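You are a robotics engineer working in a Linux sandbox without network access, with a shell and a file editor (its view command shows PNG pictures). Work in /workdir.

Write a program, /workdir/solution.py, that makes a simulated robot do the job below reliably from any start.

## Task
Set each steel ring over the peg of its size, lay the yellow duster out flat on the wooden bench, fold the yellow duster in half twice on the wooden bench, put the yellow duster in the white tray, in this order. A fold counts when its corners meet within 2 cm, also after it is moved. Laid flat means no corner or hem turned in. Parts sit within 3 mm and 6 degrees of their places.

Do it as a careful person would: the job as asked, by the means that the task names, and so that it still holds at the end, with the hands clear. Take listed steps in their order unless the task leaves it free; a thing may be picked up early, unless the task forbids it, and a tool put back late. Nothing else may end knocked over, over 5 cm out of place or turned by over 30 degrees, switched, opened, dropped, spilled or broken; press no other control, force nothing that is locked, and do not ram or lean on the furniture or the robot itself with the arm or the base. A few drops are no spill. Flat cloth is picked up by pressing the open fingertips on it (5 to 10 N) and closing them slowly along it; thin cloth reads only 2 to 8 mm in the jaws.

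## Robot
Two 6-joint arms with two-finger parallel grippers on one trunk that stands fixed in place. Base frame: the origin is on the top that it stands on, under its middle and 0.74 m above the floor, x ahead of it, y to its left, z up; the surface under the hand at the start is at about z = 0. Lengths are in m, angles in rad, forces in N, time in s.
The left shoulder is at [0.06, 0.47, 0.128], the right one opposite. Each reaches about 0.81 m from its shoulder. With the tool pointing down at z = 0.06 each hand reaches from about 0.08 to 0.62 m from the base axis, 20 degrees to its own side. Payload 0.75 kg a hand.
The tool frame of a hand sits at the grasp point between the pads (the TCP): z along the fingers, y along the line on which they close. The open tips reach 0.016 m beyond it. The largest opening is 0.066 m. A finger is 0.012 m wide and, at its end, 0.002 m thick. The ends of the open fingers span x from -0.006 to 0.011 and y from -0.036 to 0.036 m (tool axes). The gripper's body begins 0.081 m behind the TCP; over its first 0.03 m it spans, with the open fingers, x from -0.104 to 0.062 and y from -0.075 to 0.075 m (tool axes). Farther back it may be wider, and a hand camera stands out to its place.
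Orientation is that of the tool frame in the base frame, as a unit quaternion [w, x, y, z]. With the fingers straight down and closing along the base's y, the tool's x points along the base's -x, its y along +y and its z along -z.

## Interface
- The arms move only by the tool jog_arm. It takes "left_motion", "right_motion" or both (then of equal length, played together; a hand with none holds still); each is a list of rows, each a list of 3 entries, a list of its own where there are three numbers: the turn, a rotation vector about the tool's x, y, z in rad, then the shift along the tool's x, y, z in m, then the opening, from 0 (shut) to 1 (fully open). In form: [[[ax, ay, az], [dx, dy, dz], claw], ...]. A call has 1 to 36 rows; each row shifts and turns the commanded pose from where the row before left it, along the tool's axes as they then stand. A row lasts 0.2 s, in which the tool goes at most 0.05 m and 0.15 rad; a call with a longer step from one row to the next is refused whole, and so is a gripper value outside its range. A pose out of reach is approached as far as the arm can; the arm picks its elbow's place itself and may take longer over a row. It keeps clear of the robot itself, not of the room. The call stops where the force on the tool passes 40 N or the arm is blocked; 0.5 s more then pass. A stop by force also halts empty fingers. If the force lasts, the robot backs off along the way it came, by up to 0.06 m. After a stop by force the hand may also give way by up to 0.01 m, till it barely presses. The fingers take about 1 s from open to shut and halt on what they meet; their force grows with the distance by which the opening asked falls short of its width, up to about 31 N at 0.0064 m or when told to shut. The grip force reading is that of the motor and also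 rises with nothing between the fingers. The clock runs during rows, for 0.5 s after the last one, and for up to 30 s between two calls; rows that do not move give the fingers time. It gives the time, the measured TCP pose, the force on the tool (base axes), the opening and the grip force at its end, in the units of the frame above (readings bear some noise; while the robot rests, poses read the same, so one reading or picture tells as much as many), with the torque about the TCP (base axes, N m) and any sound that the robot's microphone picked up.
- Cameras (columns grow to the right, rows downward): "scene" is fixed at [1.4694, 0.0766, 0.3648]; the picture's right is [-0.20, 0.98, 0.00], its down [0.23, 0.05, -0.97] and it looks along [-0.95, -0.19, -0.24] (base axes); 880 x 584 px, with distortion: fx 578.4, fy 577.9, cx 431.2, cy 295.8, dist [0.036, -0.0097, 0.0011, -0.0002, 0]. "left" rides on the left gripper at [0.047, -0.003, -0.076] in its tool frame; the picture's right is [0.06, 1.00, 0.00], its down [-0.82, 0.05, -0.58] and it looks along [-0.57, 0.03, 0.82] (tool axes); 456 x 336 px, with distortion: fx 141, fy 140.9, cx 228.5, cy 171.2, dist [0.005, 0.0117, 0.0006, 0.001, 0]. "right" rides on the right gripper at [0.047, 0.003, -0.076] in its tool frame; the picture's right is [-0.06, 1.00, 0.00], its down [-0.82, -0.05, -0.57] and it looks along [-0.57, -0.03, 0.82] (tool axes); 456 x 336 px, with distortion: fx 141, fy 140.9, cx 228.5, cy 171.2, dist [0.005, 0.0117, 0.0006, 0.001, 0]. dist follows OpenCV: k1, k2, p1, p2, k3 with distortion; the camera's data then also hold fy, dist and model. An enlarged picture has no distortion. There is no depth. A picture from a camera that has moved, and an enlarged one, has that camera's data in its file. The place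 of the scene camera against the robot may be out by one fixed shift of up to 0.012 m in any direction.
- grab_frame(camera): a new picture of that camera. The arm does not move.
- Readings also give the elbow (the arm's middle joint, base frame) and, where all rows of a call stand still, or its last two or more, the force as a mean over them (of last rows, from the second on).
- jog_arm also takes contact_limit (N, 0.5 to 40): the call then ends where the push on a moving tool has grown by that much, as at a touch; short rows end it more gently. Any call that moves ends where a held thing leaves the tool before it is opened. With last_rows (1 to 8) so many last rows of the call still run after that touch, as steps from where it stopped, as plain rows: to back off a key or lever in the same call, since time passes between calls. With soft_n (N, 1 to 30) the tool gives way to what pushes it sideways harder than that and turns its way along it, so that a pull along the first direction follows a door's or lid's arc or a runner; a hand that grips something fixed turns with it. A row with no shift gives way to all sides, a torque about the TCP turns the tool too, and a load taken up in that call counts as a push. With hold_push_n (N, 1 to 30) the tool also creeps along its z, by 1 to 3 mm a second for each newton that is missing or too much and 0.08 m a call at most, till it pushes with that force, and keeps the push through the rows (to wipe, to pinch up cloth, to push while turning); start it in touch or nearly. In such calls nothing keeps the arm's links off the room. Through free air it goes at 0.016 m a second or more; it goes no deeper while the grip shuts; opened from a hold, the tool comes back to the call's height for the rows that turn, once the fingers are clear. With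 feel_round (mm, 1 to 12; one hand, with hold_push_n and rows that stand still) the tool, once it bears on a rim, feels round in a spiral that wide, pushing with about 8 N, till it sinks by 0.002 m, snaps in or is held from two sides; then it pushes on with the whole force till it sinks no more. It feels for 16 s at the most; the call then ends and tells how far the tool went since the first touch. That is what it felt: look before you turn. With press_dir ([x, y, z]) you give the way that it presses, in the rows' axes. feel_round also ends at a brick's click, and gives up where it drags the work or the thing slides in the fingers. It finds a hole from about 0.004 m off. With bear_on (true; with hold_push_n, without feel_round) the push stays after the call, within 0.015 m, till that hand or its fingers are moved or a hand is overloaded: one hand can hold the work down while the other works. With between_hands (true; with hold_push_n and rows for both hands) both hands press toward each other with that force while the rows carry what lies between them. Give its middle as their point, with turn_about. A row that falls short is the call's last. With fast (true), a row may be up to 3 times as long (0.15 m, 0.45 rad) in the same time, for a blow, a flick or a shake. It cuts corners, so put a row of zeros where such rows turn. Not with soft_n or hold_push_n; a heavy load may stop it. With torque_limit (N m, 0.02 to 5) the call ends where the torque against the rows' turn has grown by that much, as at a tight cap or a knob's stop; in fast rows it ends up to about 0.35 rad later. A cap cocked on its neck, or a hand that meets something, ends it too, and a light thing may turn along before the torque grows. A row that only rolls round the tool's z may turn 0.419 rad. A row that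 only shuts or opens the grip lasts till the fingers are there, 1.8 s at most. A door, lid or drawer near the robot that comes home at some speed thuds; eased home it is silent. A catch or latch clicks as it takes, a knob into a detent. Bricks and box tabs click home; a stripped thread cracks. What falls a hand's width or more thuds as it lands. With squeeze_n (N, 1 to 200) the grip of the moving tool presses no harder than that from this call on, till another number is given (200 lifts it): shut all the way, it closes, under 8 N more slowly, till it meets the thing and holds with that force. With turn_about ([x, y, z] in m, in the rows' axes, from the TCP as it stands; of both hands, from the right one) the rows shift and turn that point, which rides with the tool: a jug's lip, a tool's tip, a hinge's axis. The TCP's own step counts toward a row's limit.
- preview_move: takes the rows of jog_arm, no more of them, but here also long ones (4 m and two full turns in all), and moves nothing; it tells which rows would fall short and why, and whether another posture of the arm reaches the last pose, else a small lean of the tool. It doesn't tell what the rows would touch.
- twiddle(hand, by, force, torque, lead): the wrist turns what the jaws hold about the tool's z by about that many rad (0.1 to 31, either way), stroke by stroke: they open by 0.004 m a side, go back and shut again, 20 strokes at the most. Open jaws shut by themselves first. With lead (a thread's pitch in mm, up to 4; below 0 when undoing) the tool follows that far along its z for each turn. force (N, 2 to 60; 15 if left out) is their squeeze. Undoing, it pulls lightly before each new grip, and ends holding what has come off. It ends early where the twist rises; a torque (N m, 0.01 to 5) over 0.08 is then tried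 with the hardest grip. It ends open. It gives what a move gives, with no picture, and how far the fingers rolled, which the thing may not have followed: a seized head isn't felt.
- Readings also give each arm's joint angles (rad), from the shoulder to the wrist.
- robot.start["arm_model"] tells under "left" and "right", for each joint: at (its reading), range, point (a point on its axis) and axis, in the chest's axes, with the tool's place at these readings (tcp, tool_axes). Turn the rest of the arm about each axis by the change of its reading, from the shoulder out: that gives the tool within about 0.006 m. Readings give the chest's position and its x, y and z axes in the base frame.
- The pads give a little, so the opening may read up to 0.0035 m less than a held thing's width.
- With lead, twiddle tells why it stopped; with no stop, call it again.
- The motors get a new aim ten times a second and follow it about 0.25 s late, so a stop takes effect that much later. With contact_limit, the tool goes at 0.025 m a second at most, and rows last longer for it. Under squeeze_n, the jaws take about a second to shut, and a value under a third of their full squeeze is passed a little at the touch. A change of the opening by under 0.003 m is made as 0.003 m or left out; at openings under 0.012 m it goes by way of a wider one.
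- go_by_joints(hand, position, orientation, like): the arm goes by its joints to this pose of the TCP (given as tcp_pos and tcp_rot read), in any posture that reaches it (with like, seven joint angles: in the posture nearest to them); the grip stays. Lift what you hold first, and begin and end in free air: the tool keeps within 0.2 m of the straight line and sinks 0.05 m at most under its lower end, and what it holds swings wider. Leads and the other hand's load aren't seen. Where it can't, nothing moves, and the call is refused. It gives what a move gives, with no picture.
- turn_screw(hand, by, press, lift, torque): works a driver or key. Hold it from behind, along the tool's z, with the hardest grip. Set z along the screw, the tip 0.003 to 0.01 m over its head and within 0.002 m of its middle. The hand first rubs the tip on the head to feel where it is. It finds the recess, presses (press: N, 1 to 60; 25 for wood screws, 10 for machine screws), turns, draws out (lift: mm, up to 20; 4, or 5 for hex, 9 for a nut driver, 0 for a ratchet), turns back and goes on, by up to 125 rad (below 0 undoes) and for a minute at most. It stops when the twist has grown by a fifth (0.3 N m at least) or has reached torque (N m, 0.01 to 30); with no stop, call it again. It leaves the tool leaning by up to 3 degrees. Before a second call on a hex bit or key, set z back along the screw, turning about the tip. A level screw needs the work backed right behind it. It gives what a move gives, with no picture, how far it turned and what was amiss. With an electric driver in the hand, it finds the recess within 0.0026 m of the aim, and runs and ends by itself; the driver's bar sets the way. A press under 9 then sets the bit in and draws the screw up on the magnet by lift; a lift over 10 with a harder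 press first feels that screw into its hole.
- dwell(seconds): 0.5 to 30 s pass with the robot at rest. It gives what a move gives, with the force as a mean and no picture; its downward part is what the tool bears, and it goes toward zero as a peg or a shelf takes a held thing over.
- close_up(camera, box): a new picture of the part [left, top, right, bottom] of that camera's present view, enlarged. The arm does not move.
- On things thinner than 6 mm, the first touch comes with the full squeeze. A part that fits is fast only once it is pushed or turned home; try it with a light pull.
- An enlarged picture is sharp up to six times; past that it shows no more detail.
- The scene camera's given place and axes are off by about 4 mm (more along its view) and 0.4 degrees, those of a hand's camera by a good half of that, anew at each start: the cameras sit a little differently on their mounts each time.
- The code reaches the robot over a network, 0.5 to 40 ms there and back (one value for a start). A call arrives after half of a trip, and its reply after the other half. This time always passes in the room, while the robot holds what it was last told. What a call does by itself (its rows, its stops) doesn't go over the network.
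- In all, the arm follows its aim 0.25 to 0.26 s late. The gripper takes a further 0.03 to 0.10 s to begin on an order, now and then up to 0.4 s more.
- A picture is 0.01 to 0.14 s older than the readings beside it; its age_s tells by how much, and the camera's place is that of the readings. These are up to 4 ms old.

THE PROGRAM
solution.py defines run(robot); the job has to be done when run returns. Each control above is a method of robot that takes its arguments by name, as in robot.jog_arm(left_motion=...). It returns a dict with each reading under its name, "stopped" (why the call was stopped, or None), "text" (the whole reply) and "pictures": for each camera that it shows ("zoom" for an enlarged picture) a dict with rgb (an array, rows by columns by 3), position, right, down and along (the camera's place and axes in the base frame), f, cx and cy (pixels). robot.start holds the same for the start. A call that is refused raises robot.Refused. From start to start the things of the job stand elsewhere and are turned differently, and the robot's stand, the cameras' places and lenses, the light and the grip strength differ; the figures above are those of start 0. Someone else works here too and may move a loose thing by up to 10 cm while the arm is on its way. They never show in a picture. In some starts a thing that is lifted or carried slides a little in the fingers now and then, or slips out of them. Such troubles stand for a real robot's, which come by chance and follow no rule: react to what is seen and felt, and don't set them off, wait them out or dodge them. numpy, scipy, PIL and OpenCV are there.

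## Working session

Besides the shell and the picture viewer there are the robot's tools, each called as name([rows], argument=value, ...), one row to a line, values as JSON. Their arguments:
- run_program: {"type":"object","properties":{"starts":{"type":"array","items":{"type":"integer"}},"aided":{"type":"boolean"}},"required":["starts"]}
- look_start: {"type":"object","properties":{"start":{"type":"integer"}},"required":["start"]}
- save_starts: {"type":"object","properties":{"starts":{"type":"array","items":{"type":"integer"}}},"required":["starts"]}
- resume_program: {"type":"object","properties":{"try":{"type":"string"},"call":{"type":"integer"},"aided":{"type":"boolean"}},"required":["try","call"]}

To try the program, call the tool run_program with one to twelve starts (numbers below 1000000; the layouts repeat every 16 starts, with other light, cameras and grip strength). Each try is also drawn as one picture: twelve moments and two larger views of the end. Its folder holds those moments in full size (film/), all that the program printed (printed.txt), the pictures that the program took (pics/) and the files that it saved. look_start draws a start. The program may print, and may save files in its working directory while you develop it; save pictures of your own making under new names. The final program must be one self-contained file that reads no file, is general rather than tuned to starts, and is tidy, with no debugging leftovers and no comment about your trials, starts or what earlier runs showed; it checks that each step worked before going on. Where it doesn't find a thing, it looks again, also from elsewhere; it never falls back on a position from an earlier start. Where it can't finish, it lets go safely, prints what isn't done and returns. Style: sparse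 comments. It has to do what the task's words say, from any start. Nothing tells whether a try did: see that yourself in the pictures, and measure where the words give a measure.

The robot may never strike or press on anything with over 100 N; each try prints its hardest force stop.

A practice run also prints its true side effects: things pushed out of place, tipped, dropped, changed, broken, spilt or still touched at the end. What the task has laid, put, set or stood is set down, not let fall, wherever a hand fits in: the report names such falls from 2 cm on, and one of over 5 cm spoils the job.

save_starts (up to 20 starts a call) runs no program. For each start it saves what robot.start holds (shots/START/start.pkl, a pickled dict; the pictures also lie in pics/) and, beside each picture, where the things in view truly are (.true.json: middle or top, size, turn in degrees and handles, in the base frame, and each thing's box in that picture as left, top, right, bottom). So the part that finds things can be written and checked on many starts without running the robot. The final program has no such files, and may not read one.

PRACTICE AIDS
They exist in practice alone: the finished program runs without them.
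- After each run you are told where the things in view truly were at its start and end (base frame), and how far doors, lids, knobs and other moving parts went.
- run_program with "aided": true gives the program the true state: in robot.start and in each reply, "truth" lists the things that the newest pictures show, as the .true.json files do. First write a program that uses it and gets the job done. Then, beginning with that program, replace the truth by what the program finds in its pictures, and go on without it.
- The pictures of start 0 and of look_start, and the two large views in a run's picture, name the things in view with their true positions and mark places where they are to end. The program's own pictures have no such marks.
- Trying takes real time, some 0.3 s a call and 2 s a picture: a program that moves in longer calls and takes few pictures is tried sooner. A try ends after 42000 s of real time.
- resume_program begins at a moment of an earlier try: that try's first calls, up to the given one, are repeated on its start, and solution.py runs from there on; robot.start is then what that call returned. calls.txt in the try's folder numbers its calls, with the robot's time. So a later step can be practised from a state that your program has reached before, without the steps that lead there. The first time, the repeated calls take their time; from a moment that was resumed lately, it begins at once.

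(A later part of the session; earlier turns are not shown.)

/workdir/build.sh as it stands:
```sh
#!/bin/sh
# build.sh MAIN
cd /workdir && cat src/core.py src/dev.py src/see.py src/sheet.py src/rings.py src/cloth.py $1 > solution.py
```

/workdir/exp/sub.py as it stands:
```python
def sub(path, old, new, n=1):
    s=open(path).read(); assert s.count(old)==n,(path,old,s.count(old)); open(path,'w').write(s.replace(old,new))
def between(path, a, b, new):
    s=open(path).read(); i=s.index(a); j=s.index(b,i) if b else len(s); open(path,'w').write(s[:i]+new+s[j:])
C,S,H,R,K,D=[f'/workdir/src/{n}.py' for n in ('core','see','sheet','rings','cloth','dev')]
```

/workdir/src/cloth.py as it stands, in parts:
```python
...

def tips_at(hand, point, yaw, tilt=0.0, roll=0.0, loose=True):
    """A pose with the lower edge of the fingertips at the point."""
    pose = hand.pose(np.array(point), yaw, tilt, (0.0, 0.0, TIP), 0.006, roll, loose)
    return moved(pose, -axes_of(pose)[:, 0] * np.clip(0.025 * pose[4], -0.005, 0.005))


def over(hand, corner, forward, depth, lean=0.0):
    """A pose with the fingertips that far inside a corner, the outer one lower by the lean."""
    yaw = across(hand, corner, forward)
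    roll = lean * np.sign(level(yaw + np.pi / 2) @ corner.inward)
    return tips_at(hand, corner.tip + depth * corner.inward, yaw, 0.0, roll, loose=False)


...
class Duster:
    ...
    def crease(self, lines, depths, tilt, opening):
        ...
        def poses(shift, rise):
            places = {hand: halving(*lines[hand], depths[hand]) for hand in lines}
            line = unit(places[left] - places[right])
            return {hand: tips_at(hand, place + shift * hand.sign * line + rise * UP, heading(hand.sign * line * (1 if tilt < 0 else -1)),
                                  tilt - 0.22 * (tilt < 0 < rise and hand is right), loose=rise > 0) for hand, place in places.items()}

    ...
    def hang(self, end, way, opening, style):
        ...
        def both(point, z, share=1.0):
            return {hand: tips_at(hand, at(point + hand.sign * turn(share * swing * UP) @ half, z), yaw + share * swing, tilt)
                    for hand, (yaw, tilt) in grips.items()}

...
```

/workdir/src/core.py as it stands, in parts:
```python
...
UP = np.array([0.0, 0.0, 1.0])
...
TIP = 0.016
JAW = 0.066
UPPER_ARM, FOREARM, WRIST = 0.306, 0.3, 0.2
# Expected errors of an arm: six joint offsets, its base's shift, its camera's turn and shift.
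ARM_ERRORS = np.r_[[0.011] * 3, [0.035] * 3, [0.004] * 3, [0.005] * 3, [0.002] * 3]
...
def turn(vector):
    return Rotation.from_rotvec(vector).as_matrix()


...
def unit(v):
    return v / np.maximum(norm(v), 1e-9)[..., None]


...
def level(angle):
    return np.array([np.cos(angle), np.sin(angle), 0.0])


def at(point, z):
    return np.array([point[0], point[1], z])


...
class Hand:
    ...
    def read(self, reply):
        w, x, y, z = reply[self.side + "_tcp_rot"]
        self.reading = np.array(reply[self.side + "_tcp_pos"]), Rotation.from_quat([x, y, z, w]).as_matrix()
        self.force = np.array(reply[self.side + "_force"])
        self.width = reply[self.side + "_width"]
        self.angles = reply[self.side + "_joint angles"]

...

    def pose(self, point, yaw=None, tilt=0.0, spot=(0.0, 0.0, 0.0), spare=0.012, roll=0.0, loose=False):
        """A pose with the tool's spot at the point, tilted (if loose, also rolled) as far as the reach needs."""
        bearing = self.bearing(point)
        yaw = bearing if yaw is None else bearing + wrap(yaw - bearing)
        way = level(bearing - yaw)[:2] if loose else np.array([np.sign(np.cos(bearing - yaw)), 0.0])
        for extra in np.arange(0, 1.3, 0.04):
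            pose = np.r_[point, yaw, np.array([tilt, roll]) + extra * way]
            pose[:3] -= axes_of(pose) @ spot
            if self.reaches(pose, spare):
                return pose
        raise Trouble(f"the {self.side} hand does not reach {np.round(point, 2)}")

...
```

```bash
cd /workdir && python3 - <<'E'
exec(open('exp/sub.py').read())
sub(C,'''    def pose(self, point, yaw=None, tilt=0.0, spot=(0.0, 0.0, 0.0), spare=0.012, roll=0.0, loose=False):
        """A pose with the tool's spot at the point, tilted (if loose, also rolled) as far as the reach needs."""''','''    def pose(self, point, yaw=None, tilt=0.0, spot=(0.0, 0.0, 0.0), spare=0.012, roll=0.0, give=TILT):
        """A pose with the tool's spot at the point, which gives in tilt or roll as far as the reach needs."""''')
sub(C,"way = level(bearing - yaw)[:2] if loose else np.array([np.sign(np.cos(bearing - yaw)), 0.0])","way = unit(level(bearing - yaw)[:2] * give)")
sub(C,"JAW = 0.066\n","JAW = 0.066\nTILT, ROLL, BOTH = (1, 0), (0, 1), (1, 1)\n")
for p in (R,K):
    s=open(p).read().replace('loose=True','give=BOTH').replace('loose=False','give=TILT'); open(p,'w').write(s)
sub(K,"0.006, roll, loose)","0.006, roll, give)")
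sub(K,"loose=rise > 0)","give=ROLL if rise else TILT)")
sub(K,'''{hand: tips_at(hand, at(point + hand.sign * turn(share * swing * UP) @ half, z), yaw + share * swing, tilt)
                    for hand''','''{hand: hand.pose(at(point + hand.sign * turn(share * swing * UP) @ half, z), yaw + share * swing, tilt, TIP * UP, 0.006, give=ROLL)
                    for hand''')
sub(K,"(0.0, 0.0, TIP), 0.006","TIP * UP, 0.006")
E
./build.sh exp/m1.py; for s in 85 90 89; do python3 exp/mock.py $s 2>&1 | tail -5 | cut -c1-170; grep -h "TROUBLE\|^DONE" /tmp/mock/000_start$s/log.txt | head -5; done; for s in 90 89; do awk '/RIDGE fold1 before/{p=1} p' /tmp/mock/000_start$s/log.txt | grep "^  \[" | sed 's/ e \[[^F]*F \[[^w]*//g' | cut -c1-150 | head -26 | awk 'NR==3||NR==4||NR==8||NR==11||NR>19'; done
```

```text
85 time 310 calls 310 pics 111 cpu 17 rings 6 cloth state 7
DONE True 309.5
90 time 303 calls 308 pics 111 cpu 18 rings 6 cloth state 7
DONE True 303.2999999999999
89 time 310 calls 303 pics 106 cpu 17 rings 6 cloth state 7
DONE True 309.8999999999999
  [16s t=230.6 #241] L [0.472, 0.174, 0.188, -1.571, -0.0, -0.0]w 3.5 R [0.469, -0.074, 0.188, 1.571, 0.0, -0.2]w 3.5 
  [16s t=233.9 #243] L [0.245, 0.174, 0.056, -1.571, -0.0, -0.0]w 3.5 R [0.245, -0.074, 0.056, 1.571, 0.0, 0.0]w 3.5 
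  [16s t=237.9 #248] L [0.182, 0.174, 0.082, -1.571, -0.0, -0.0]w 17.5 R [0.182, -0.074, 0.081, 1.571, 0.0, 0.0]w 17.5 
  [16s t=247.4 #255] L [0.358, 0.052, 0.156, -3.136, 0.52, 0.08]w 66.0 R [0.185, 0.05, 0.156, 0.005, 0.52, 0.0]w 66.0 
  [17s t=264.1 #272] L [0.318, 0.08, 0.054, -3.142, 0.52, -0.0]w 3.5 R [0.202, 0.08, 0.054, -0.0, 0.52, 0.0]w 3.5 
  [17s t=264.8 #273] L [0.318, 0.096, 0.038, -3.142, 0.52, -0.0]w 3.5 R [0.202, 0.096, 0.037, -0.0, 0.52, 0.0]w 3.5 
  [17s t=265.5 #274] L [0.318, 0.096, 0.026, -3.142, 0.52, -0.0]w 3.5 R [0.202, 0.096, 0.025, -0.0, 0.52, 0.0]w 3.5 
  [17s t=266.2 #276] L [0.318, 0.096, 0.026, -3.142, 0.52, -0.0]w 17.5 R [0.202, 0.096, 0.025, -0.0, 0.52, 0.0]w 17.5 
  [17s t=267.5 #277] L [0.318, 0.096, 0.086, -3.142, 0.52, -0.0]w 17.5 R [0.202, 0.096, 0.085, -0.0, 0.52, 0.0]w 17.5 
  [17s t=269.2 #278] R [0.182, -0.124, 0.085, -0.0, 0.52, 0.0]w 17.5 
  [17s t=273.1 #279] L [0.26, 0.044, 0.241, -1.571, -0.0, -0.0]w 66.0 R [0.3, -0.33, 0.23, 0.528, 0.0, 0.0]w 66.0 
  [16s t=237.0 #236] L [0.467, 0.175, 0.183, -1.571, -0.0, 0.0]w 3.5 R [0.464, -0.075, 0.182, 1.571, -0.0, -0.16]w 3.5 
  [16s t=240.1 #238] L [0.245, 0.175, 0.056, -1.571, -0.0, 0.0]w 3.5 R [0.245, -0.075, 0.056, 1.571, -0.0, -0.0]w 3.5 
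  [16s t=244.1 #243] L [0.195, 0.175, 0.086, -1.571, -0.0, 0.0]w 17.5 R [0.195, -0.075, 0.085, 1.571, -0.0, -0.0]w 17.5 
  [16s t=253.6 #250] L [0.358, 0.052, 0.156, -3.136, 0.52, 0.12]w 66.0 R [0.186, 0.049, 0.156, 0.005, 0.52, 0.0]w 66.0 
  [17s t=270.3 #267] L [0.317, 0.08, 0.054, -3.142, 0.52, -0.0]w 3.5 R [0.203, 0.08, 0.054, 0.0, 0.52, 0.0]w 3.5 
  [17s t=271.0 #268] L [0.317, 0.096, 0.038, -3.142, 0.52, -0.0]w 3.5 R [0.203, 0.096, 0.037, 0.0, 0.52, 0.0]w 3.5 
  [17s t=271.7 #269] L [0.317, 0.096, 0.026, -3.142, 0.52, -0.0]w 3.5 R [0.203, 0.096, 0.025, 0.0, 0.52, 0.0]w 3.5 
  [17s t=272.4 #271] L [0.317, 0.096, 0.026, -3.142, 0.52, -0.0]w 17.5 R [0.203, 0.096, 0.025, 0.0, 0.52, 0.0]w 17.5 
  [17s t=273.7 #272] L [0.317, 0.096, 0.086, -3.142, 0.52, -0.0]w 17.5 R [0.203, 0.096, 0.085, 0.0, 0.52, 0.0]w 17.5 
  [17s t=275.4 #273] R [0.183, -0.124, 0.085, 0.0, 0.52, 0.0]w 17.5 
  [17s t=279.3 #274] L [0.26, 0.044, 0.241, -1.571, -0.0, 0.0]w 66.0 R [0.3, -0.33, 0.23, 0.528, 0.0, -0.0]w 66.0 
```

run_program(starts=[85,90,93,89,80,81,82,83,84,86,87,88], aided=true)

```text
start 85: the program ran to its end; ended at 855 s after 737 calls; force stops 1, the hardest at 43 N; side effects: gauge duster is still touched; picture: runs/025_start85/film.png
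truly, at the start (base frame, m): eight millimetre setting ring middle [0.354, -0.206, 0.012], turned -87.0 degrees; twelve millimetre setting ring middle [0.697, -0.095, 0.013], turned -168.0 degrees; sixteen millimetre setting ring middle [0.492, -0.226, 0.017], turned -1.0 degrees; twenty millimetre setting ring middle [0.432, -0.047, 0.007], turned 108.0 degrees; twenty-four millimetre setting ring middle [0.424, -0.149, 0.017], turned -120.0 degrees; thirty millimetre setting ring middle [0.626, -0.216, 0.017], turned -20.0 degrees; yellow duster middle [0.566, 0.126, 0.018], its own corners [[0.563, 0.046, 0.001], [0.479, 0.121, 0.001], [0.493, 0.181, 0.001], [0.649, 0.192, 0.001]], 28% lying open; wooden bench top [0.335, -0.05, 0.0], turned 90.0 degrees; white tray top [0.591, 0.347, 0.003], turned 87.0 degrees; blue t-shirt middle [0.338, -0.522, 0.044], its own corners (two of the hem, then the upper outer ends) [[0.33, -0.428, 0.003], [0.356, -0.532, 0.002], [0.209, -0.441, 0.012], [0.397, -0.453, 0.001]], the middle of its top edge [0.306, -0.632, 0.005], 12% lying open; ring stand middle [0.53, -0.3, 0.027], turned 90.0 degrees; duster tray middle [0.591, 0.347, 0.011], turned 87.0 degrees
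truly, at the end (base frame, m): eight millimetre setting ring middle [0.664, -0.304, 0.033], turned 149.0 degrees; twelve millimetre setting ring middle [0.623, -0.304, 0.033], turned 150.0 degrees; sixteen millimetre setting ring middle [0.578, -0.303, 0.033], turned -27.0 degrees; twenty millimetre setting ring middle [0.527, -0.302, 0.033], turned 66.0 degrees; twenty-four millimetre setting ring middle [0.472, -0.301, 0.033], turned -139.0 degrees; thirty millimetre setting ring middle [0.411, -0.3, 0.033], turned -19.0 degrees; yellow duster middle [0.288, 0.089, 0.003], its own corners [[0.401, 0.235, 0.001], [0.171, 0.224, 0.015], [0.169, -0.061, 0.009], [0.396, -0.049, 0.008]], 82% lying open; wooden bench top [0.335, -0.05, 0.0], turned 90.0 degrees; white tray top [0.591, 0.347, 0.003], turned 87.0 degrees; red kit board middle [0.53, -0.22, 0.008], turned 90.0 degrees; duster tray middle [0.591, 0.347, 0.011], turned 87.0 degrees; ring stand middle [0.53, -0.302, 0.027], turned 89.0 degrees; blue kit board middle [0.395, 0.13, -0.35], turned 90.0 degrees

start 90: the program ran to its end; ended at 824 s after 657 calls; force stops 0; side effects: gauge duster is still touched; picture: runs/025_start90/film.png
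truly, at the start (base frame, m): eight millimetre setting ring middle [0.617, -0.219, 0.017], turned 170.0 degrees; twelve millimetre setting ring middle [0.701, -0.162, 0.015], turned -145.0 degrees; sixteen millimetre setting ring middle [0.492, -0.186, 0.017], turned 7.0 degrees; twenty millimetre setting ring middle [0.33, -0.255, 0.007], turned -155.0 degrees; twenty-four millimetre setting ring middle [0.42, -0.088, 0.013], turned -69.0 degrees; thirty millimetre setting ring middle [0.563, -0.113, 0.017], turned 1.0 degrees; yellow duster middle [0.546, 0.135, 0.018], its own corners [[0.55, 0.054, 0.001], [0.462, 0.134, 0.005], [0.462, 0.184, 0.001], [0.656, 0.185, 0.001]], 28% lying open; wooden bench top [0.335, -0.05, 0.0], turned 90.0 degrees; white tray top [0.594, 0.389, 0.003], turned 91.0 degrees; blue t-shirt middle [0.338, -0.522, 0.044], its own corners (two of the hem, then the upper outer ends) [[0.33, -0.428, 0.003], [0.356, -0.532, 0.002], [0.209, -0.441, 0.012], [0.397, -0.453, 0.001]], the middle of its top edge [0.306, -0.632, 0.005], 12% lying open; ring stand middle [0.53, -0.3, 0.027], turned 90.0 degrees
truly, at the end (base frame, m): eight millimetre setting ring middle [0.664, -0.3, 0.033], turned 154.0 degrees; twelve millimetre setting ring middle [0.623, -0.3, 0.033], turned -119.0 degrees; sixteen millimetre setting ring middle [0.578, -0.299, 0.033], turned -21.0 degrees; twenty millimetre setting ring middle [0.528, -0.299, 0.033], turned -169.0 degrees; twenty-four millimetre setting ring middle [0.472, -0.3, 0.033], turned -132.0 degrees; thirty millimetre setting ring middle [0.411, -0.299, 0.033], turned -7.0 degrees; yellow duster middle [0.269, 0.253, 0.012], its own corners [[0.159, 0.313, 0.002], [0.191, 0.3, 0.001],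 [0.288, 0.139, 0.003], [0.339, 0.153, 0.009]], 32% lying open; wooden bench top [0.335, -0.05, 0.0], turned 90.0 degrees; white tray top [0.594, 0.389, 0.003], turned 91.0 degrees; beige kit board middle [0.395, 0.17, -0.189], turned 90.0 degrees; plated test nut middle [0.41, 0.46, -0.183], turned 90.0 degrees; grey kit board middle [0.088, 0.17, -0.189], turned 90.0 degrees; window cover middle [0.048, 0.375, -0.18], turned 90.0 degrees; duster tray middle [0.594, 0.389, 0.011], turned 91.0 degrees; red kit board middle [0.53, -0.22, 0.008], turned 90.0 degrees; green kit board middle [0.088, 0.13, -0.356], turned 90.0 degrees

start 93: the program ran to its end; ended at 833 s after 656 calls; force stops 0; side effects: none; picture: runs/025_start93/film.png
truly, at the start (base frame, m): eight millimetre setting ring middle [0.417, 0.012, 0.007], turned 128.0 degrees; twelve millimetre setting ring middle [0.721, -0.246, 0.007], turned -90.0 degrees; sixteen millimetre setting ring middle [0.533, -0.176, 0.017], turned 77.0 degrees; twenty millimetre setting ring middle [0.494, -0.094, 0.014], turned -52.0 degrees; twenty-four millimetre setting ring middle [0.385, -0.172, 0.017], turned -84.0 degrees; thirty millimetre setting ring middle [0.698, -0.084, 0.012], turned 14.0 degrees; yellow duster middle [0.528, 0.116, 0.02], its own corners [[0.525, 0.03, 0.001], [0.444, 0.126, 0.007], [0.457, 0.183, 0.001], [0.647, 0.145, 0.001]], 28% lying open; wooden bench top [0.335, -0.05, 0.0], turned 90.0 degrees; white tray top [0.607, 0.392, 0.003], turned 93.0 degrees; blue t-shirt middle [0.338, -0.522, 0.044], its own corners (two of the hem, then the upper outer ends) [[0.33, -0.428, 0.003], [0.356, -0.532, 0.002], [0.209, -0.441, 0.012], [0.397, -0.453, 0.001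]], the middle of its top edge [0.306, -0.632, 0.005], 12% lying open; duster tray middle [0.607, 0.392, 0.011], turned 93.0 degrees; ring stand middle [0.53, -0.3, 0.027], turned 90.0 degrees
truly, at the end (base frame, m): eight millimetre setting ring middle [0.661, -0.301, 0.033], turned 104.0 degrees; twelve millimetre setting ring middle [0.621, -0.301, 0.033], turned -74.0 degrees; sixteen millimetre setting ring middle [0.575, -0.3, 0.033], turned 63.0 degrees; twenty millimetre setting ring middle [0.525, -0.3, 0.033], turned -117.0 degrees; twenty-four millimetre setting ring middle [0.469, -0.3, 0.033], turned -104.0 degrees; thirty millimetre setting ring middle [0.409, -0.299, 0.033], turned 14.0 degrees; yellow duster middle [0.252, 0.06, 0.004], its own corners [[0.415, 0.174, 0.012], [0.334, -0.083, 0.01], [0.149, -0.063, 0.009], [0.149, 0.214, 0.001]], 82% lying open; wooden bench top [0.335, -0.05, 0.0], turned 90.0 degrees; white tray top [0.607, 0.392, 0.003], turned 93.0 degrees; red kit board middle [0.529, -0.22, 0.008], turned 90.0 degrees

start 89: the program ran to its end; ended at 844 s after 736 calls; force stops 0; side effects: gauge duster is still touched; picture: runs/025_start89/film.png
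truly, at the start (base frame, m): eight millimetre setting ring middle [0.493, 0.039, 0.007], turned -57.0 degrees; twelve millimetre setting ring middle [0.39, 0.089, 0.007], turned -12.0 degrees; sixteen millimetre setting ring middle [0.496, -0.118, 0.017], turned 165.0 degrees; twenty millimetre setting ring middle [0.261, -0.034, 0.007], turned 90.0 degrees; twenty-four millimetre setting ring middle [0.346, -0.029, 0.013], turned -42.0 degrees; thirty millimetre setting ring middle [0.648, 0.038, 0.007], turned 31.0 degrees; yellow duster middle [0.5, 0.184, 0.018], its own corners [[0.486, 0.109, 0.001], [0.41, 0.197, 0.001], [0.433, 0.237, 0.003], [0.566, 0.216, 0.003]], 27% lying open; wooden bench top [0.335, 0.05, 0.0], turned 90.0 degrees; white tray top [0.597, 0.468, 0.003], turned 91.0 degrees; blue t-shirt middle [0.338, -0.422, 0.044], its own corners (two of the hem, then the upper outer ends) [[0.33, -0.328, 0.003], [0.356, -0.432, 0.002], [0.209, -0.341, 0.012], [0.397, -0.353, 0.001]], the middle of its top edge [0.306, -0.532, 0.005], 12% lying open; ring stand middle [0.53, -0.2, 0.027], turned 90.0 degrees; duster tray middle [0.597, 0.468, 0.011], turned 91.0 degrees; red kit board middle [0.53, -0.12, 0.008], turned 90.0 degrees
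truly, at the end (base frame, m): eight millimetre setting ring middle [0.493, 0.039, 0.007], turned -57.0 degrees; twelve millimetre setting ring middle [0.39, 0.089, 0.007], turned -12.0 degrees; sixteen millimetre setting ring middle [0.496, -0.118, 0.017], turned 165.0 degrees; twenty millimetre setting ring middle [0.254, -0.04, 0.007], turned 110.0 degrees; twenty-four millimetre setting ring middle [0.346, -0.029, 0.012], turned -42.0 degrees; thirty millimetre setting ring middle [0.648, 0.038, 0.007], turned 31.0 degrees; yellow duster middle [0.197, 0.181, 0.01], its own corners [[0.168, 0.042, 0.053], [0.236, 0.15, 0.042], [0.233, 0.372, 0.014], [0.216, 0.103, 0.019]], 37% lying open; wooden bench top [0.335, 0.05, 0.0], turned 90.0 degrees; white tray top [0.597, 0.468, 0.003], turned 91.0 degrees; red kit board middle [0.53, -0.12, 0.008], turned 90.0 degrees; beige kit board middle [0.395, 0.27, -0.189], turned 90.0 degrees; ring stand middle [0.529, -0.199, 0.027], turned 90.0 degrees; dowel pin middle [0.38, 0.035, -0.348], turned 90.0 degrees

start 80: the program ran to its end; ended at 699 s after 588 calls; force stops 0; side effects: none; picture: runs/025_start80/film.png
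truly, at the start (base frame, m): eight millimetre setting ring middle [0.262, -0.141, 0.007], turned -117.0 degrees; twelve millimetre setting ring middle [0.474, -0.058, 0.007], turned 151.0 degrees; sixteen millimetre setting ring middle [0.505, -0.175, 0.017], turned 74.0 degrees; twenty millimetre setting ring middle [0.585, 0.052, 0.007], turned -152.0 degrees; twenty-four millimetre setting ring middle [0.37, -0.119, 0.017], turned 113.0 degrees; thirty millimetre setting ring middle [0.652, -0.19, 0.017], turned 75.0 degrees; yellow duster middle [0.49, 0.114, 0.019], its own corners [[0.46, 0.045, 0.001], [0.412, 0.153, 0.001], [0.454, 0.189, 0.001], [0.581, 0.144, 0.001]], 23% lying open; wooden bench top [0.335, -0.05, 0.0], turned 90.0 degrees; white tray top [0.584, 0.359, 0.003], turned 91.0 degrees; blue t-shirt middle [0.338, -0.522, 0.044], its own corners (two of the hem, then the upper outer ends) [[0.33, -0.428, 0.003], [0.356, -0.532, 0.002], [0.209, -0.441, 0.012], [0.397, -0.453, 0.001]], the middle of its top edge [0.306, -0.632, 0.005], 12% lying open; duster tray middle [0.584, 0.359, 0.011], turned 91.0 degrees; ring stand middle [0.53, -0.3, 0.027], turned 90.0 degrees; beige kit board middle [0.395, 0.17, -0.189], turned 90.0 degrees
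truly, at the end (base frame, m): eight millimetre setting ring middle [0.664, -0.3, 0.033], turned -163.0 degrees; twelve millimetre setting ring middle [0.623, -0.299, 0.033], turned 122.0 degrees; sixteen millimetre setting ring middle [0.578, -0.3, 0.033], turned 63.0 degrees; twenty millimetre setting ring middle [0.527, -0.3, 0.033], turned 136.0 degrees; twenty-four millimetre setting ring middle [0.472, -0.3, 0.033], turned 82.0 degrees; thirty millimetre setting ring middle [0.411, -0.3, 0.033], turned 75.0 degrees; yellow duster middle [0.565, 0.356, 0.009], its own corners [[0.485, 0.322, 0.031], [0.49, 0.314, 0.02], [0.5, 0.28, 0.005], [0.532, 0.295, 0.022]], 27% lying open; wooden bench top [0.335, -0.05, 0.0], turned 90.0 degrees; white tray top [0.584, 0.359, 0.003], turned 91.0 degrees; duster tray middle [0.584, 0.359, 0.011], turned 91.0 degrees; blue t-shirt middle [0.338, -0.522, 0.044], its own corners (two of the hem, then the upper outer ends) [[0.33, -0.428, 0.003], [0.356, -0.532, 0.002], [0.209, -0.441, 0.012], [0.397, -0.453, 0.001]], the middle of its top edge [0.306, -0.632, 0.005], 12% lying open; ring stand middle [0.53, -0.3, 0.027], turned 90.0 degrees; red kit board middle [0.53, -0.22, 0.008], turned 90.0 degrees

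start 81: the program ran to its end; ended at 952 s after 741 calls; force stops 0; side effects: gauge duster is still touched; picture: runs/025_start81/film.png
truly, at the start (base frame, m): eight millimetre setting ring middle [0.706, -0.071, 0.007], turned -20.0 degrees; twelve millimetre setting ring middle [0.714, -0.162, 0.007], turned 120.0 degrees; sixteen millimetre setting ring middle [0.546, -0.191, 0.017], turned -34.0 degrees; twenty millimetre setting ring middle [0.369, -0.235, 0.017], turned 174.0 degrees; twenty-four millimetre setting ring middle [0.433, -0.091, 0.013], turned -27.0 degrees; thirty millimetre setting ring middle [0.617, -0.052, 0.007], turned -29.0 degrees; yellow duster middle [0.513, 0.066, 0.019], its own corners [[0.511, -0.01, 0.002], [0.43, 0.081, 0.004], [0.46, 0.119, 0.001], [0.616, 0.117, 0.001]], 27% lying open; wooden bench top [0.335, -0.05, 0.0], turned 90.0 degrees; white tray top [0.585, 0.37, 0.003], turned 90.0 degrees; blue t-shirt middle [0.338, -0.522, 0.044], its own corners (two of the hem, then the upper outer ends) [[0.33, -0.428, 0.003], [0.356, -0.532, 0.002], [0.209, -0.441, 0.012], [0.397, -0.453, 0.001]], the middle of its top edge [0.306, -0.632, 0.005], 12% lying open; duster tray middle [0.585, 0.37, 0.011], turned 90.0 degrees; ring stand middle [0.53, -0.3, 0.027], turned 90.0 degrees; hardened plate middle [0.365, 0.27, -0.177], turned 90.0 degrees
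truly, at the end (base frame, m): eight millimetre setting ring middle [0.664, -0.3, 0.033], turned -29.0 degrees; twelve millimetre setting ring middle [0.631, -0.298, 0.043], turned 136.0 degrees; sixteen millimetre setting ring middle [0.578, -0.3, 0.033], turned -38.0 degrees; twenty millimetre setting ring middle [0.527, -0.299, 0.033], turned 138.0 degrees; twenty-four millimetre setting ring middle [0.472, -0.3, 0.033], turned -94.0 degrees; thirty millimetre setting ring middle [0.411, -0.3, 0.033], turned -41.0 degrees; yellow duster middle [0.519, 0.102, 0.223], its own corners [[0.495, 0.111, 0.089], [0.524, -0.064, 0.286], [0.518, 0.104, 0.103], [0.511, 0.258, 0.287]], 23% lying open; wooden bench top [0.335, -0.05, 0.0], turned 90.0 degrees; white tray top [0.585, 0.37, 0.003], turned 90.0 degrees; duster tray middle [0.585, 0.37, 0.011], turned 90.0 degrees; red kit board middle [0.53, -0.22, 0.008], turned 90.0 degrees; ring stand middle [0.53, -0.3, 0.027], turned 90.0 degrees

start 82: the program ran to its end; ended at 909 s after 812 calls; force stops 3, the hardest at 44 N; side effects: gauge duster is still touched; picture: runs/025_start82/film.png
truly, at the start (base frame, m): eight millimetre setting ring middle [0.318, -0.146, 0.007], turned 92.0 degrees; twelve millimetre setting ring middle [0.398, -0.037, 0.007], turned 13.0 degrees; sixteen millimetre setting ring middle [0.528, -0.225, 0.017], turned 167.0 degrees; twenty millimetre setting ring middle [0.564, 0.033, 0.007], turned -179.0 degrees; twenty-four millimetre setting ring middle [0.322, -0.228, 0.007], turned 113.0 degrees; thirty millimetre setting ring middle [0.643, -0.116, 0.017], turned 28.0 degrees; yellow duster middle [0.515, 0.151, 0.019], its own corners [[0.504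, 0.07, 0.001], [0.43, 0.158, 0.001], [0.437, 0.196, 0.002], [0.581, 0.165, 0.001]], 26% lying open; wooden bench top [0.335, -0.05, 0.0], turned 90.0 degrees; white tray top [0.601, 0.35, 0.003], turned 88.0 degrees; blue t-shirt middle [0.338, -0.522, 0.044], its own corners (two of the hem, then the upper outer ends) [[0.33, -0.428, 0.003], [0.356, -0.532, 0.002], [0.209, -0.441, 0.012], [0.397, -0.453, 0.001]], the middle of its top edge [0.306, -0.632, 0.005], 12% lying open; duster tray middle [0.601, 0.35, 0.011], turned 88.0 degrees; beige kit board middle [0.395, 0.17, -0.189], turned 90.0 degrees
truly, at the end (base frame, m): eight millimetre setting ring middle [0.663, -0.301, 0.033], turned 106.0 degrees; twelve millimetre setting ring middle [0.623, -0.3, 0.033], turned -27.0 degrees; sixteen millimetre setting ring middle [0.577, -0.3, 0.033], turned 153.0 degrees; twenty millimetre setting ring middle [0.526, -0.3, 0.033], turned 155.0 degrees; twenty-four millimetre setting ring middle [0.471, -0.3, 0.033], turned 89.0 degrees; thirty millimetre setting ring middle [0.41, -0.3, 0.033], turned 25.0 degrees; yellow duster middle [0.573, 0.087, 0.201], its own corners [[0.575, 0.231, 0.056], [0.574, -0.039, 0.069], [0.552, -0.055, 0.336], [0.56, 0.218, 0.336]], 13% lying open; wooden bench top [0.335, -0.05, 0.0], turned 90.0 degrees; white tray top [0.601, 0.35, 0.003], turned 88.0 degrees; duster tray middle [0.601, 0.35, 0.011], turned 88.0 degrees; red kit board middle [0.53, -0.22, 0.008], turned 90.0 degrees; ring stand middle [0.529, -0.3, 0.027], turned 90.0 degrees

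start 83: the program ran to its end; ended at 836 s after 736 calls; force stops 1, the hardest at 42 N; side effects: none; picture: runs/025_start83/film.png
truly, at the start (base frame, m): eight millimetre setting ring middle [0.412, -0.162, 0.017], turned -169.0 degrees; twelve millimetre setting ring middle [0.309, -0.157, 0.007], turned -54.0 degrees; sixteen millimetre setting ring middle [0.501, -0.196, 0.017], turned 138.0 degrees; twenty millimetre setting ring middle [0.386, -0.215, 0.017], turned 16.0 degrees; twenty-four millimetre setting ring middle [0.61, -0.133, 0.017], turned -127.0 degrees; thirty millimetre setting ring middle [0.486, -0.066, 0.007], turned -170.0 degrees; yellow duster middle [0.55, 0.092, 0.018], its own corners [[0.541, 0.021, 0.001], [0.464, 0.101, 0.013], [0.48, 0.149, 0.008], [0.614, 0.119, 0.001]], 26% lying open; wooden bench top [0.335, -0.05, 0.0], turned 90.0 degrees; white tray top [0.603, 0.338, 0.003], turned 88.0 degrees; red kit board middle [0.53, -0.22, 0.008], turned 90.0 degrees; ring stand middle [0.53, -0.3, 0.027], turned 90.0 degrees; duster tray middle [0.603, 0.338, 0.011], turned 88.0 degrees
truly, at the end (base frame, m): eight millimetre setting ring middle [0.664, -0.299, 0.033], turned 151.0 degrees; twelve millimetre setting ring middle [0.624, -0.299, 0.033], turned -80.0 degrees; sixteen millimetre setting ring middle [0.577, -0.299, 0.033], turned 123.0 degrees; twenty millimetre setting ring middle [0.527, -0.299, 0.033], turned -2.0 degrees; twenty-four millimetre setting ring middle [0.472, -0.299, 0.033], turned -74.0 degrees; thirty millimetre setting ring middle [0.411, -0.299, 0.033], turned 173.0 degrees; yellow duster middle [0.278, 0.088, 0.002], its own corners [[0.135, -0.06, 0.009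], [0.143, 0.217, 0.015], [0.421, 0.235, 0.009], [0.415, -0.049, 0.005]], 95% lying open; wooden bench top [0.335, -0.05, 0.0], turned 90.0 degrees; white tray top [0.603, 0.338, 0.003], turned 88.0 degrees; red kit board middle [0.53, -0.22, 0.008], turned 90.0 degrees; beige kit board middle [0.395, 0.17, -0.189], turned 90.0 degrees; duster tray middle [0.603, 0.338, 0.011], turned 88.0 degrees; ring stand middle [0.53, -0.299, 0.027], turned 90.0 degrees; grey kit board middle [0.088, 0.17, -0.189], turned 90.0 degrees

start 84: the program ran to its end; ended at 906 s after 815 calls; force stops 0; side effects: gauge duster is still touched; picture: runs/025_start84/film.png
truly, at the start (base frame, m): eight millimetre setting ring middle [0.284, -0.188, 0.007], turned 145.0 degrees; twelve millimetre setting ring middle [0.633, -0.164, 0.017], turned 148.0 degrees; sixteen millimetre setting ring middle [0.533, -0.197, 0.017], turned -2.0 degrees; twenty millimetre setting ring middle [0.242, -0.123, 0.007], turned -78.0 degrees; twenty-four millimetre setting ring middle [0.486, -0.087, 0.013], turned 134.0 degrees; thirty millimetre setting ring middle [0.67, -0.087, 0.013], turned -87.0 degrees; yellow duster middle [0.544, 0.089, 0.016], its own corners [[0.541, 0.022, 0.002], [0.463, 0.101, 0.012], [0.469, 0.167, 0.001], [0.638, 0.136, 0.001]], 29% lying open; wooden bench top [0.335, -0.05, 0.0], turned 90.0 degrees; white tray top [0.597, 0.349, 0.003], turned 88.0 degrees; blue t-shirt middle [0.338, -0.522, 0.044], its own corners (two of the hem, then the upper outer ends) [[0.33, -0.428, 0.003], [0.356, -0.532, 0.002], [0.209, -0.441, 0.012], [0.397, -0.453, 0.001]], the middle of its top edge [0.306, -0.632, 0.005], 12% lying open; duster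 tray middle [0.597, 0.349, 0.011], turned 88.0 degrees; ring stand middle [0.53, -0.3, 0.027], turned 90.0 degrees
truly, at the end (base frame, m): eight millimetre setting ring middle [0.664, -0.3, 0.033], turned 105.0 degrees; twelve millimetre setting ring middle [0.623, -0.299, 0.033], turned 139.0 degrees; sixteen millimetre setting ring middle [0.578, -0.3, 0.033], turned -21.0 degrees; twenty millimetre setting ring middle [0.527, -0.3, 0.033], turned -115.0 degrees; twenty-four millimetre setting ring middle [0.472, -0.299, 0.033], turned 62.0 degrees; thirty millimetre setting ring middle [0.411, -0.3, 0.033], turned -124.0 degrees; yellow duster middle [0.297, 0.07, 0.006], its own corners [[0.225, -0.046, 0.042], [0.195, 0.174, 0.048], [0.438, 0.208, 0.002], [0.381, -0.068, 0.001]], 78% lying open; wooden bench top [0.335, -0.05, 0.0], turned 90.0 degrees; white tray top [0.597, 0.349, 0.003], turned 88.0 degrees; red kit board middle [0.53, -0.22, 0.008], turned 90.0 degrees; ring stand middle [0.53, -0.3, 0.027], turned 90.0 degrees; duster tray middle [0.597, 0.349, 0.011], turned 88.0 degrees

start 86: the program ran to its end; ended at 903 s after 831 calls; force stops 3, the hardest at 44 N; side effects: gauge duster is still touched; picture: runs/025_start86/film.png
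truly, at the start (base frame, m): eight millimetre setting ring middle [0.467, -0.077, 0.007], turned -161.0 degrees; twelve millimetre setting ring middle [0.404, -0.193, 0.017], turned 119.0 degrees; sixteen millimetre setting ring middle [0.515, -0.215, 0.017], turned -84.0 degrees; twenty millimetre setting ring middle [0.323, -0.266, 0.007], turned -115.0 degrees; twenty-four millimetre setting ring middle [0.355, -0.115, 0.014], turned -1.0 degrees; thirty millimetre setting ring middle [0.676, -0.068, 0.007], turned 132.0 degrees; yellow duster middle [0.585, 0.099, 0.018], its own corners [[0.582, 0.039, 0.001], [0.505, 0.114, 0.023], [0.518, 0.163, 0.001], [0.648, 0.107, 0.003]], 23% lying open; wooden bench top [0.335, -0.05, 0.0], turned 90.0 degrees; white tray top [0.593, 0.353, 0.003], turned 89.0 degrees; red kit board middle [0.53, -0.22, 0.008], turned 90.0 degrees; ring stand middle [0.53, -0.3, 0.027], turned 90.0 degrees; duster tray middle [0.593, 0.353, 0.011], turned 89.0 degrees
truly, at the end (base frame, m): eight millimetre setting ring middle [0.663, -0.302, 0.033], turned 149.0 degrees; twelve millimetre setting ring middle [0.622, -0.302, 0.033], turned 107.0 degrees; sixteen millimetre setting ring middle [0.576, -0.302, 0.033], turned -95.0 degrees; twenty millimetre setting ring middle [0.526, -0.302, 0.033], turned -121.0 degrees; twenty-four millimetre setting ring middle [0.471, -0.302, 0.033], turned -39.0 degrees; thirty millimetre setting ring middle [0.41, -0.302, 0.033], turned 115.0 degrees; yellow duster middle [0.279, 0.075, 0.003], its own corners [[0.173, -0.073, 0.009], [0.378, -0.05, 0.001], [0.422, 0.219, 0.001], [0.135, 0.209, 0.006]], 88% lying open; wooden bench top [0.335, -0.05, 0.0], turned 90.0 degrees; white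 tray top [0.593, 0.353, 0.003], turned 89.0 degrees; beige kit board middle [0.395, 0.17, -0.189], turned 90.0 degrees; red kit board middle [0.53, -0.22, 0.008], turned 90.0 degrees; duster tray middle [0.593, 0.353, 0.011], turned 89.0 degrees; ring stand middle [0.529, -0.302, 0.027], turned 90.0 degrees; fixture base middle [0.325, 0.13, -0.355], turned 90.0 degrees; dowel pin middle [0.38, -0.065, -0.348], turned 90.0 degrees; square column middle [0.425, 0.327, -0.31], turned 90.0 degrees

start 87: the program ran to its end; ended at 790 s after 683 calls; force stops 0; side effects: gauge duster is still touched; picture: runs/025_start87/film.png
truly, at the start (base frame, m): eight millimetre setting ring middle [0.464, -0.198, 0.017], turned -150.0 degrees; twelve millimetre setting ring middle [0.688, -0.231, 0.017], turned -68.0 degrees; sixteen millimetre setting ring middle [0.542, -0.191, 0.017], turned -29.0 degrees; twenty millimetre setting ring middle [0.38, -0.135, 0.017], turned -128.0 degrees; twenty-four millimetre setting ring middle [0.466, -0.077, 0.007], turned 33.0 degrees; thirty millimetre setting ring middle [0.664, -0.139, 0.017], turned -76.0 degrees; yellow duster middle [0.492, 0.07, 0.018], its own corners [[0.483, -0.016, 0.001], [0.403, 0.088, 0.002], [0.43, 0.113, 0.012], [0.552, 0.102, 0.003]], 24% lying open; wooden bench top [0.335, -0.05, 0.0], turned 90.0 degrees; white tray top [0.593, 0.354, 0.003], turned 88.0 degrees; blue t-shirt middle [0.338, -0.522, 0.044], its own corners (two of the hem, then the upper outer ends) [[0.33, -0.428, 0.003], [0.356, -0.532, 0.002], [0.209, -0.441, 0.012], [0.397, -0.453, 0.001]], the middle of its top edge [0.306, -0.632, 0.005], 12% lying open; duster tray middle [0.593, 0.354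, 0.011], turned 88.0 degrees; ring stand middle [0.53, -0.3, 0.027], turned 90.0 degrees
truly, at the end (base frame, m): eight millimetre setting ring middle [0.664, -0.295, 0.033], turned -169.0 degrees; twelve millimetre setting ring middle [0.624, -0.295, 0.033], turned -73.0 degrees; sixteen millimetre setting ring middle [0.578, -0.298, 0.033], turned -28.0 degrees; twenty millimetre setting ring middle [0.527, -0.299, 0.033], turned -156.0 degrees; twenty-four millimetre setting ring middle [0.472, -0.301, 0.033], turned -18.0 degrees; thirty millimetre setting ring middle [0.412, -0.304, 0.033], turned -79.0 degrees; yellow duster middle [0.241, 0.245, 0.014], its own corners [[0.279, 0.285, 0.001], [0.269, 0.428, 0.026], [0.268, 0.153, 0.001], [0.198, 0.072, 0.001]], 46% lying open; wooden bench top [0.335, -0.05, 0.0], turned 90.0 degrees; white tray top [0.593, 0.354, 0.003], turned 88.0 degrees; duster tray middle [0.593, 0.354, 0.011], turned 88.0 degrees; square column middle [0.425, 0.327, -0.31], turned 90.0 degrees; red kit board middle [0.53, -0.22, 0.008], turned 90.0 degrees

start 88: the program ran to its end; ended at 840 s after 725 calls; force stops 1, the hardest at 40 N; side effects: gauge duster is still touched; picture: runs/025_start88/film.png
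truly, at the start (base frame, m): eight millimetre setting ring middle [0.689, -0.174, 0.017], turned 73.0 degrees; twelve millimetre setting ring middle [0.619, -0.003, 0.007], turned -25.0 degrees; sixteen millimetre setting ring middle [0.577, -0.184, 0.017], turned 68.0 degrees; twenty millimetre setting ring middle [0.438, -0.135, 0.017], turned -77.0 degrees; twenty-four millimetre setting ring middle [0.337, -0.156, 0.007], turned 20.0 degrees; thirty millimetre setting ring middle [0.396, -0.036, 0.007], turned -158.0 degrees; yellow duster middle [0.453, 0.097, 0.018], its own corners [[0.439, 0.032, 0.001], [0.391, 0.107, 0.001], [0.389, 0.165, 0.001], [0.525, 0.105, 0.001]], 24% lying open; wooden bench top [0.335, -0.05, 0.0], turned 90.0 degrees; white tray top [0.601, 0.357, 0.003], turned 94.0 degrees; blue t-shirt middle [0.338, -0.522, 0.044], its own corners (two of the hem, then the upper outer ends) [[0.33, -0.428, 0.003], [0.356, -0.532, 0.002], [0.209, -0.441, 0.012], [0.397, -0.453, 0.001]], the middle of its top edge [0.306, -0.632, 0.005], 12% lying open; duster tray middle [0.601, 0.357, 0.011], turned 94.0 degrees
truly, at the end (base frame, m): eight millimetre setting ring middle [0.664, -0.3, 0.033], turned 61.0 degrees; twelve millimetre setting ring middle [0.623, -0.301, 0.033], turned -45.0 degrees; sixteen millimetre setting ring middle [0.577, -0.302, 0.033], turned 64.0 degrees; twenty millimetre setting ring middle [0.527, -0.303, 0.033], turned -98.0 degrees; twenty-four millimetre setting ring middle [0.472, -0.304, 0.033], turned 19.0 degrees; thirty millimetre setting ring middle [0.41, -0.305, 0.033], turned 177.0 degrees; yellow duster middle [0.284, 0.1, 0.009], its own corners [[0.174, -0.036, 0.033], [0.177, 0.216, 0.04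], [0.416, 0.254, 0.001], [0.422, -0.019, 0.001]], 90% lying open; wooden bench top [0.335, -0.05, 0.0], turned 90.0 degrees; white tray top [0.601, 0.357, 0.003], turned 94.0 degrees; beige kit board middle [0.395, 0.17, -0.189], turned 90.0 degrees; bolt jig middle [0.465, 0.17, -0.177], turned 90.0 degrees; red kit board middle [0.528, -0.223, 0.008], turned 91.0 degrees; ring stand middle [0.53, -0.303, 0.027], turned 91.0 degrees; fixture base middle [0.325, 0.13, -0.355], turned 90.0 degrees; dowel pin middle [0.38, -0.065, -0.348], turned 90.0 degrees; duster tray middle [0.601, 0.357, 0.011], turned 94.0 degrees
```

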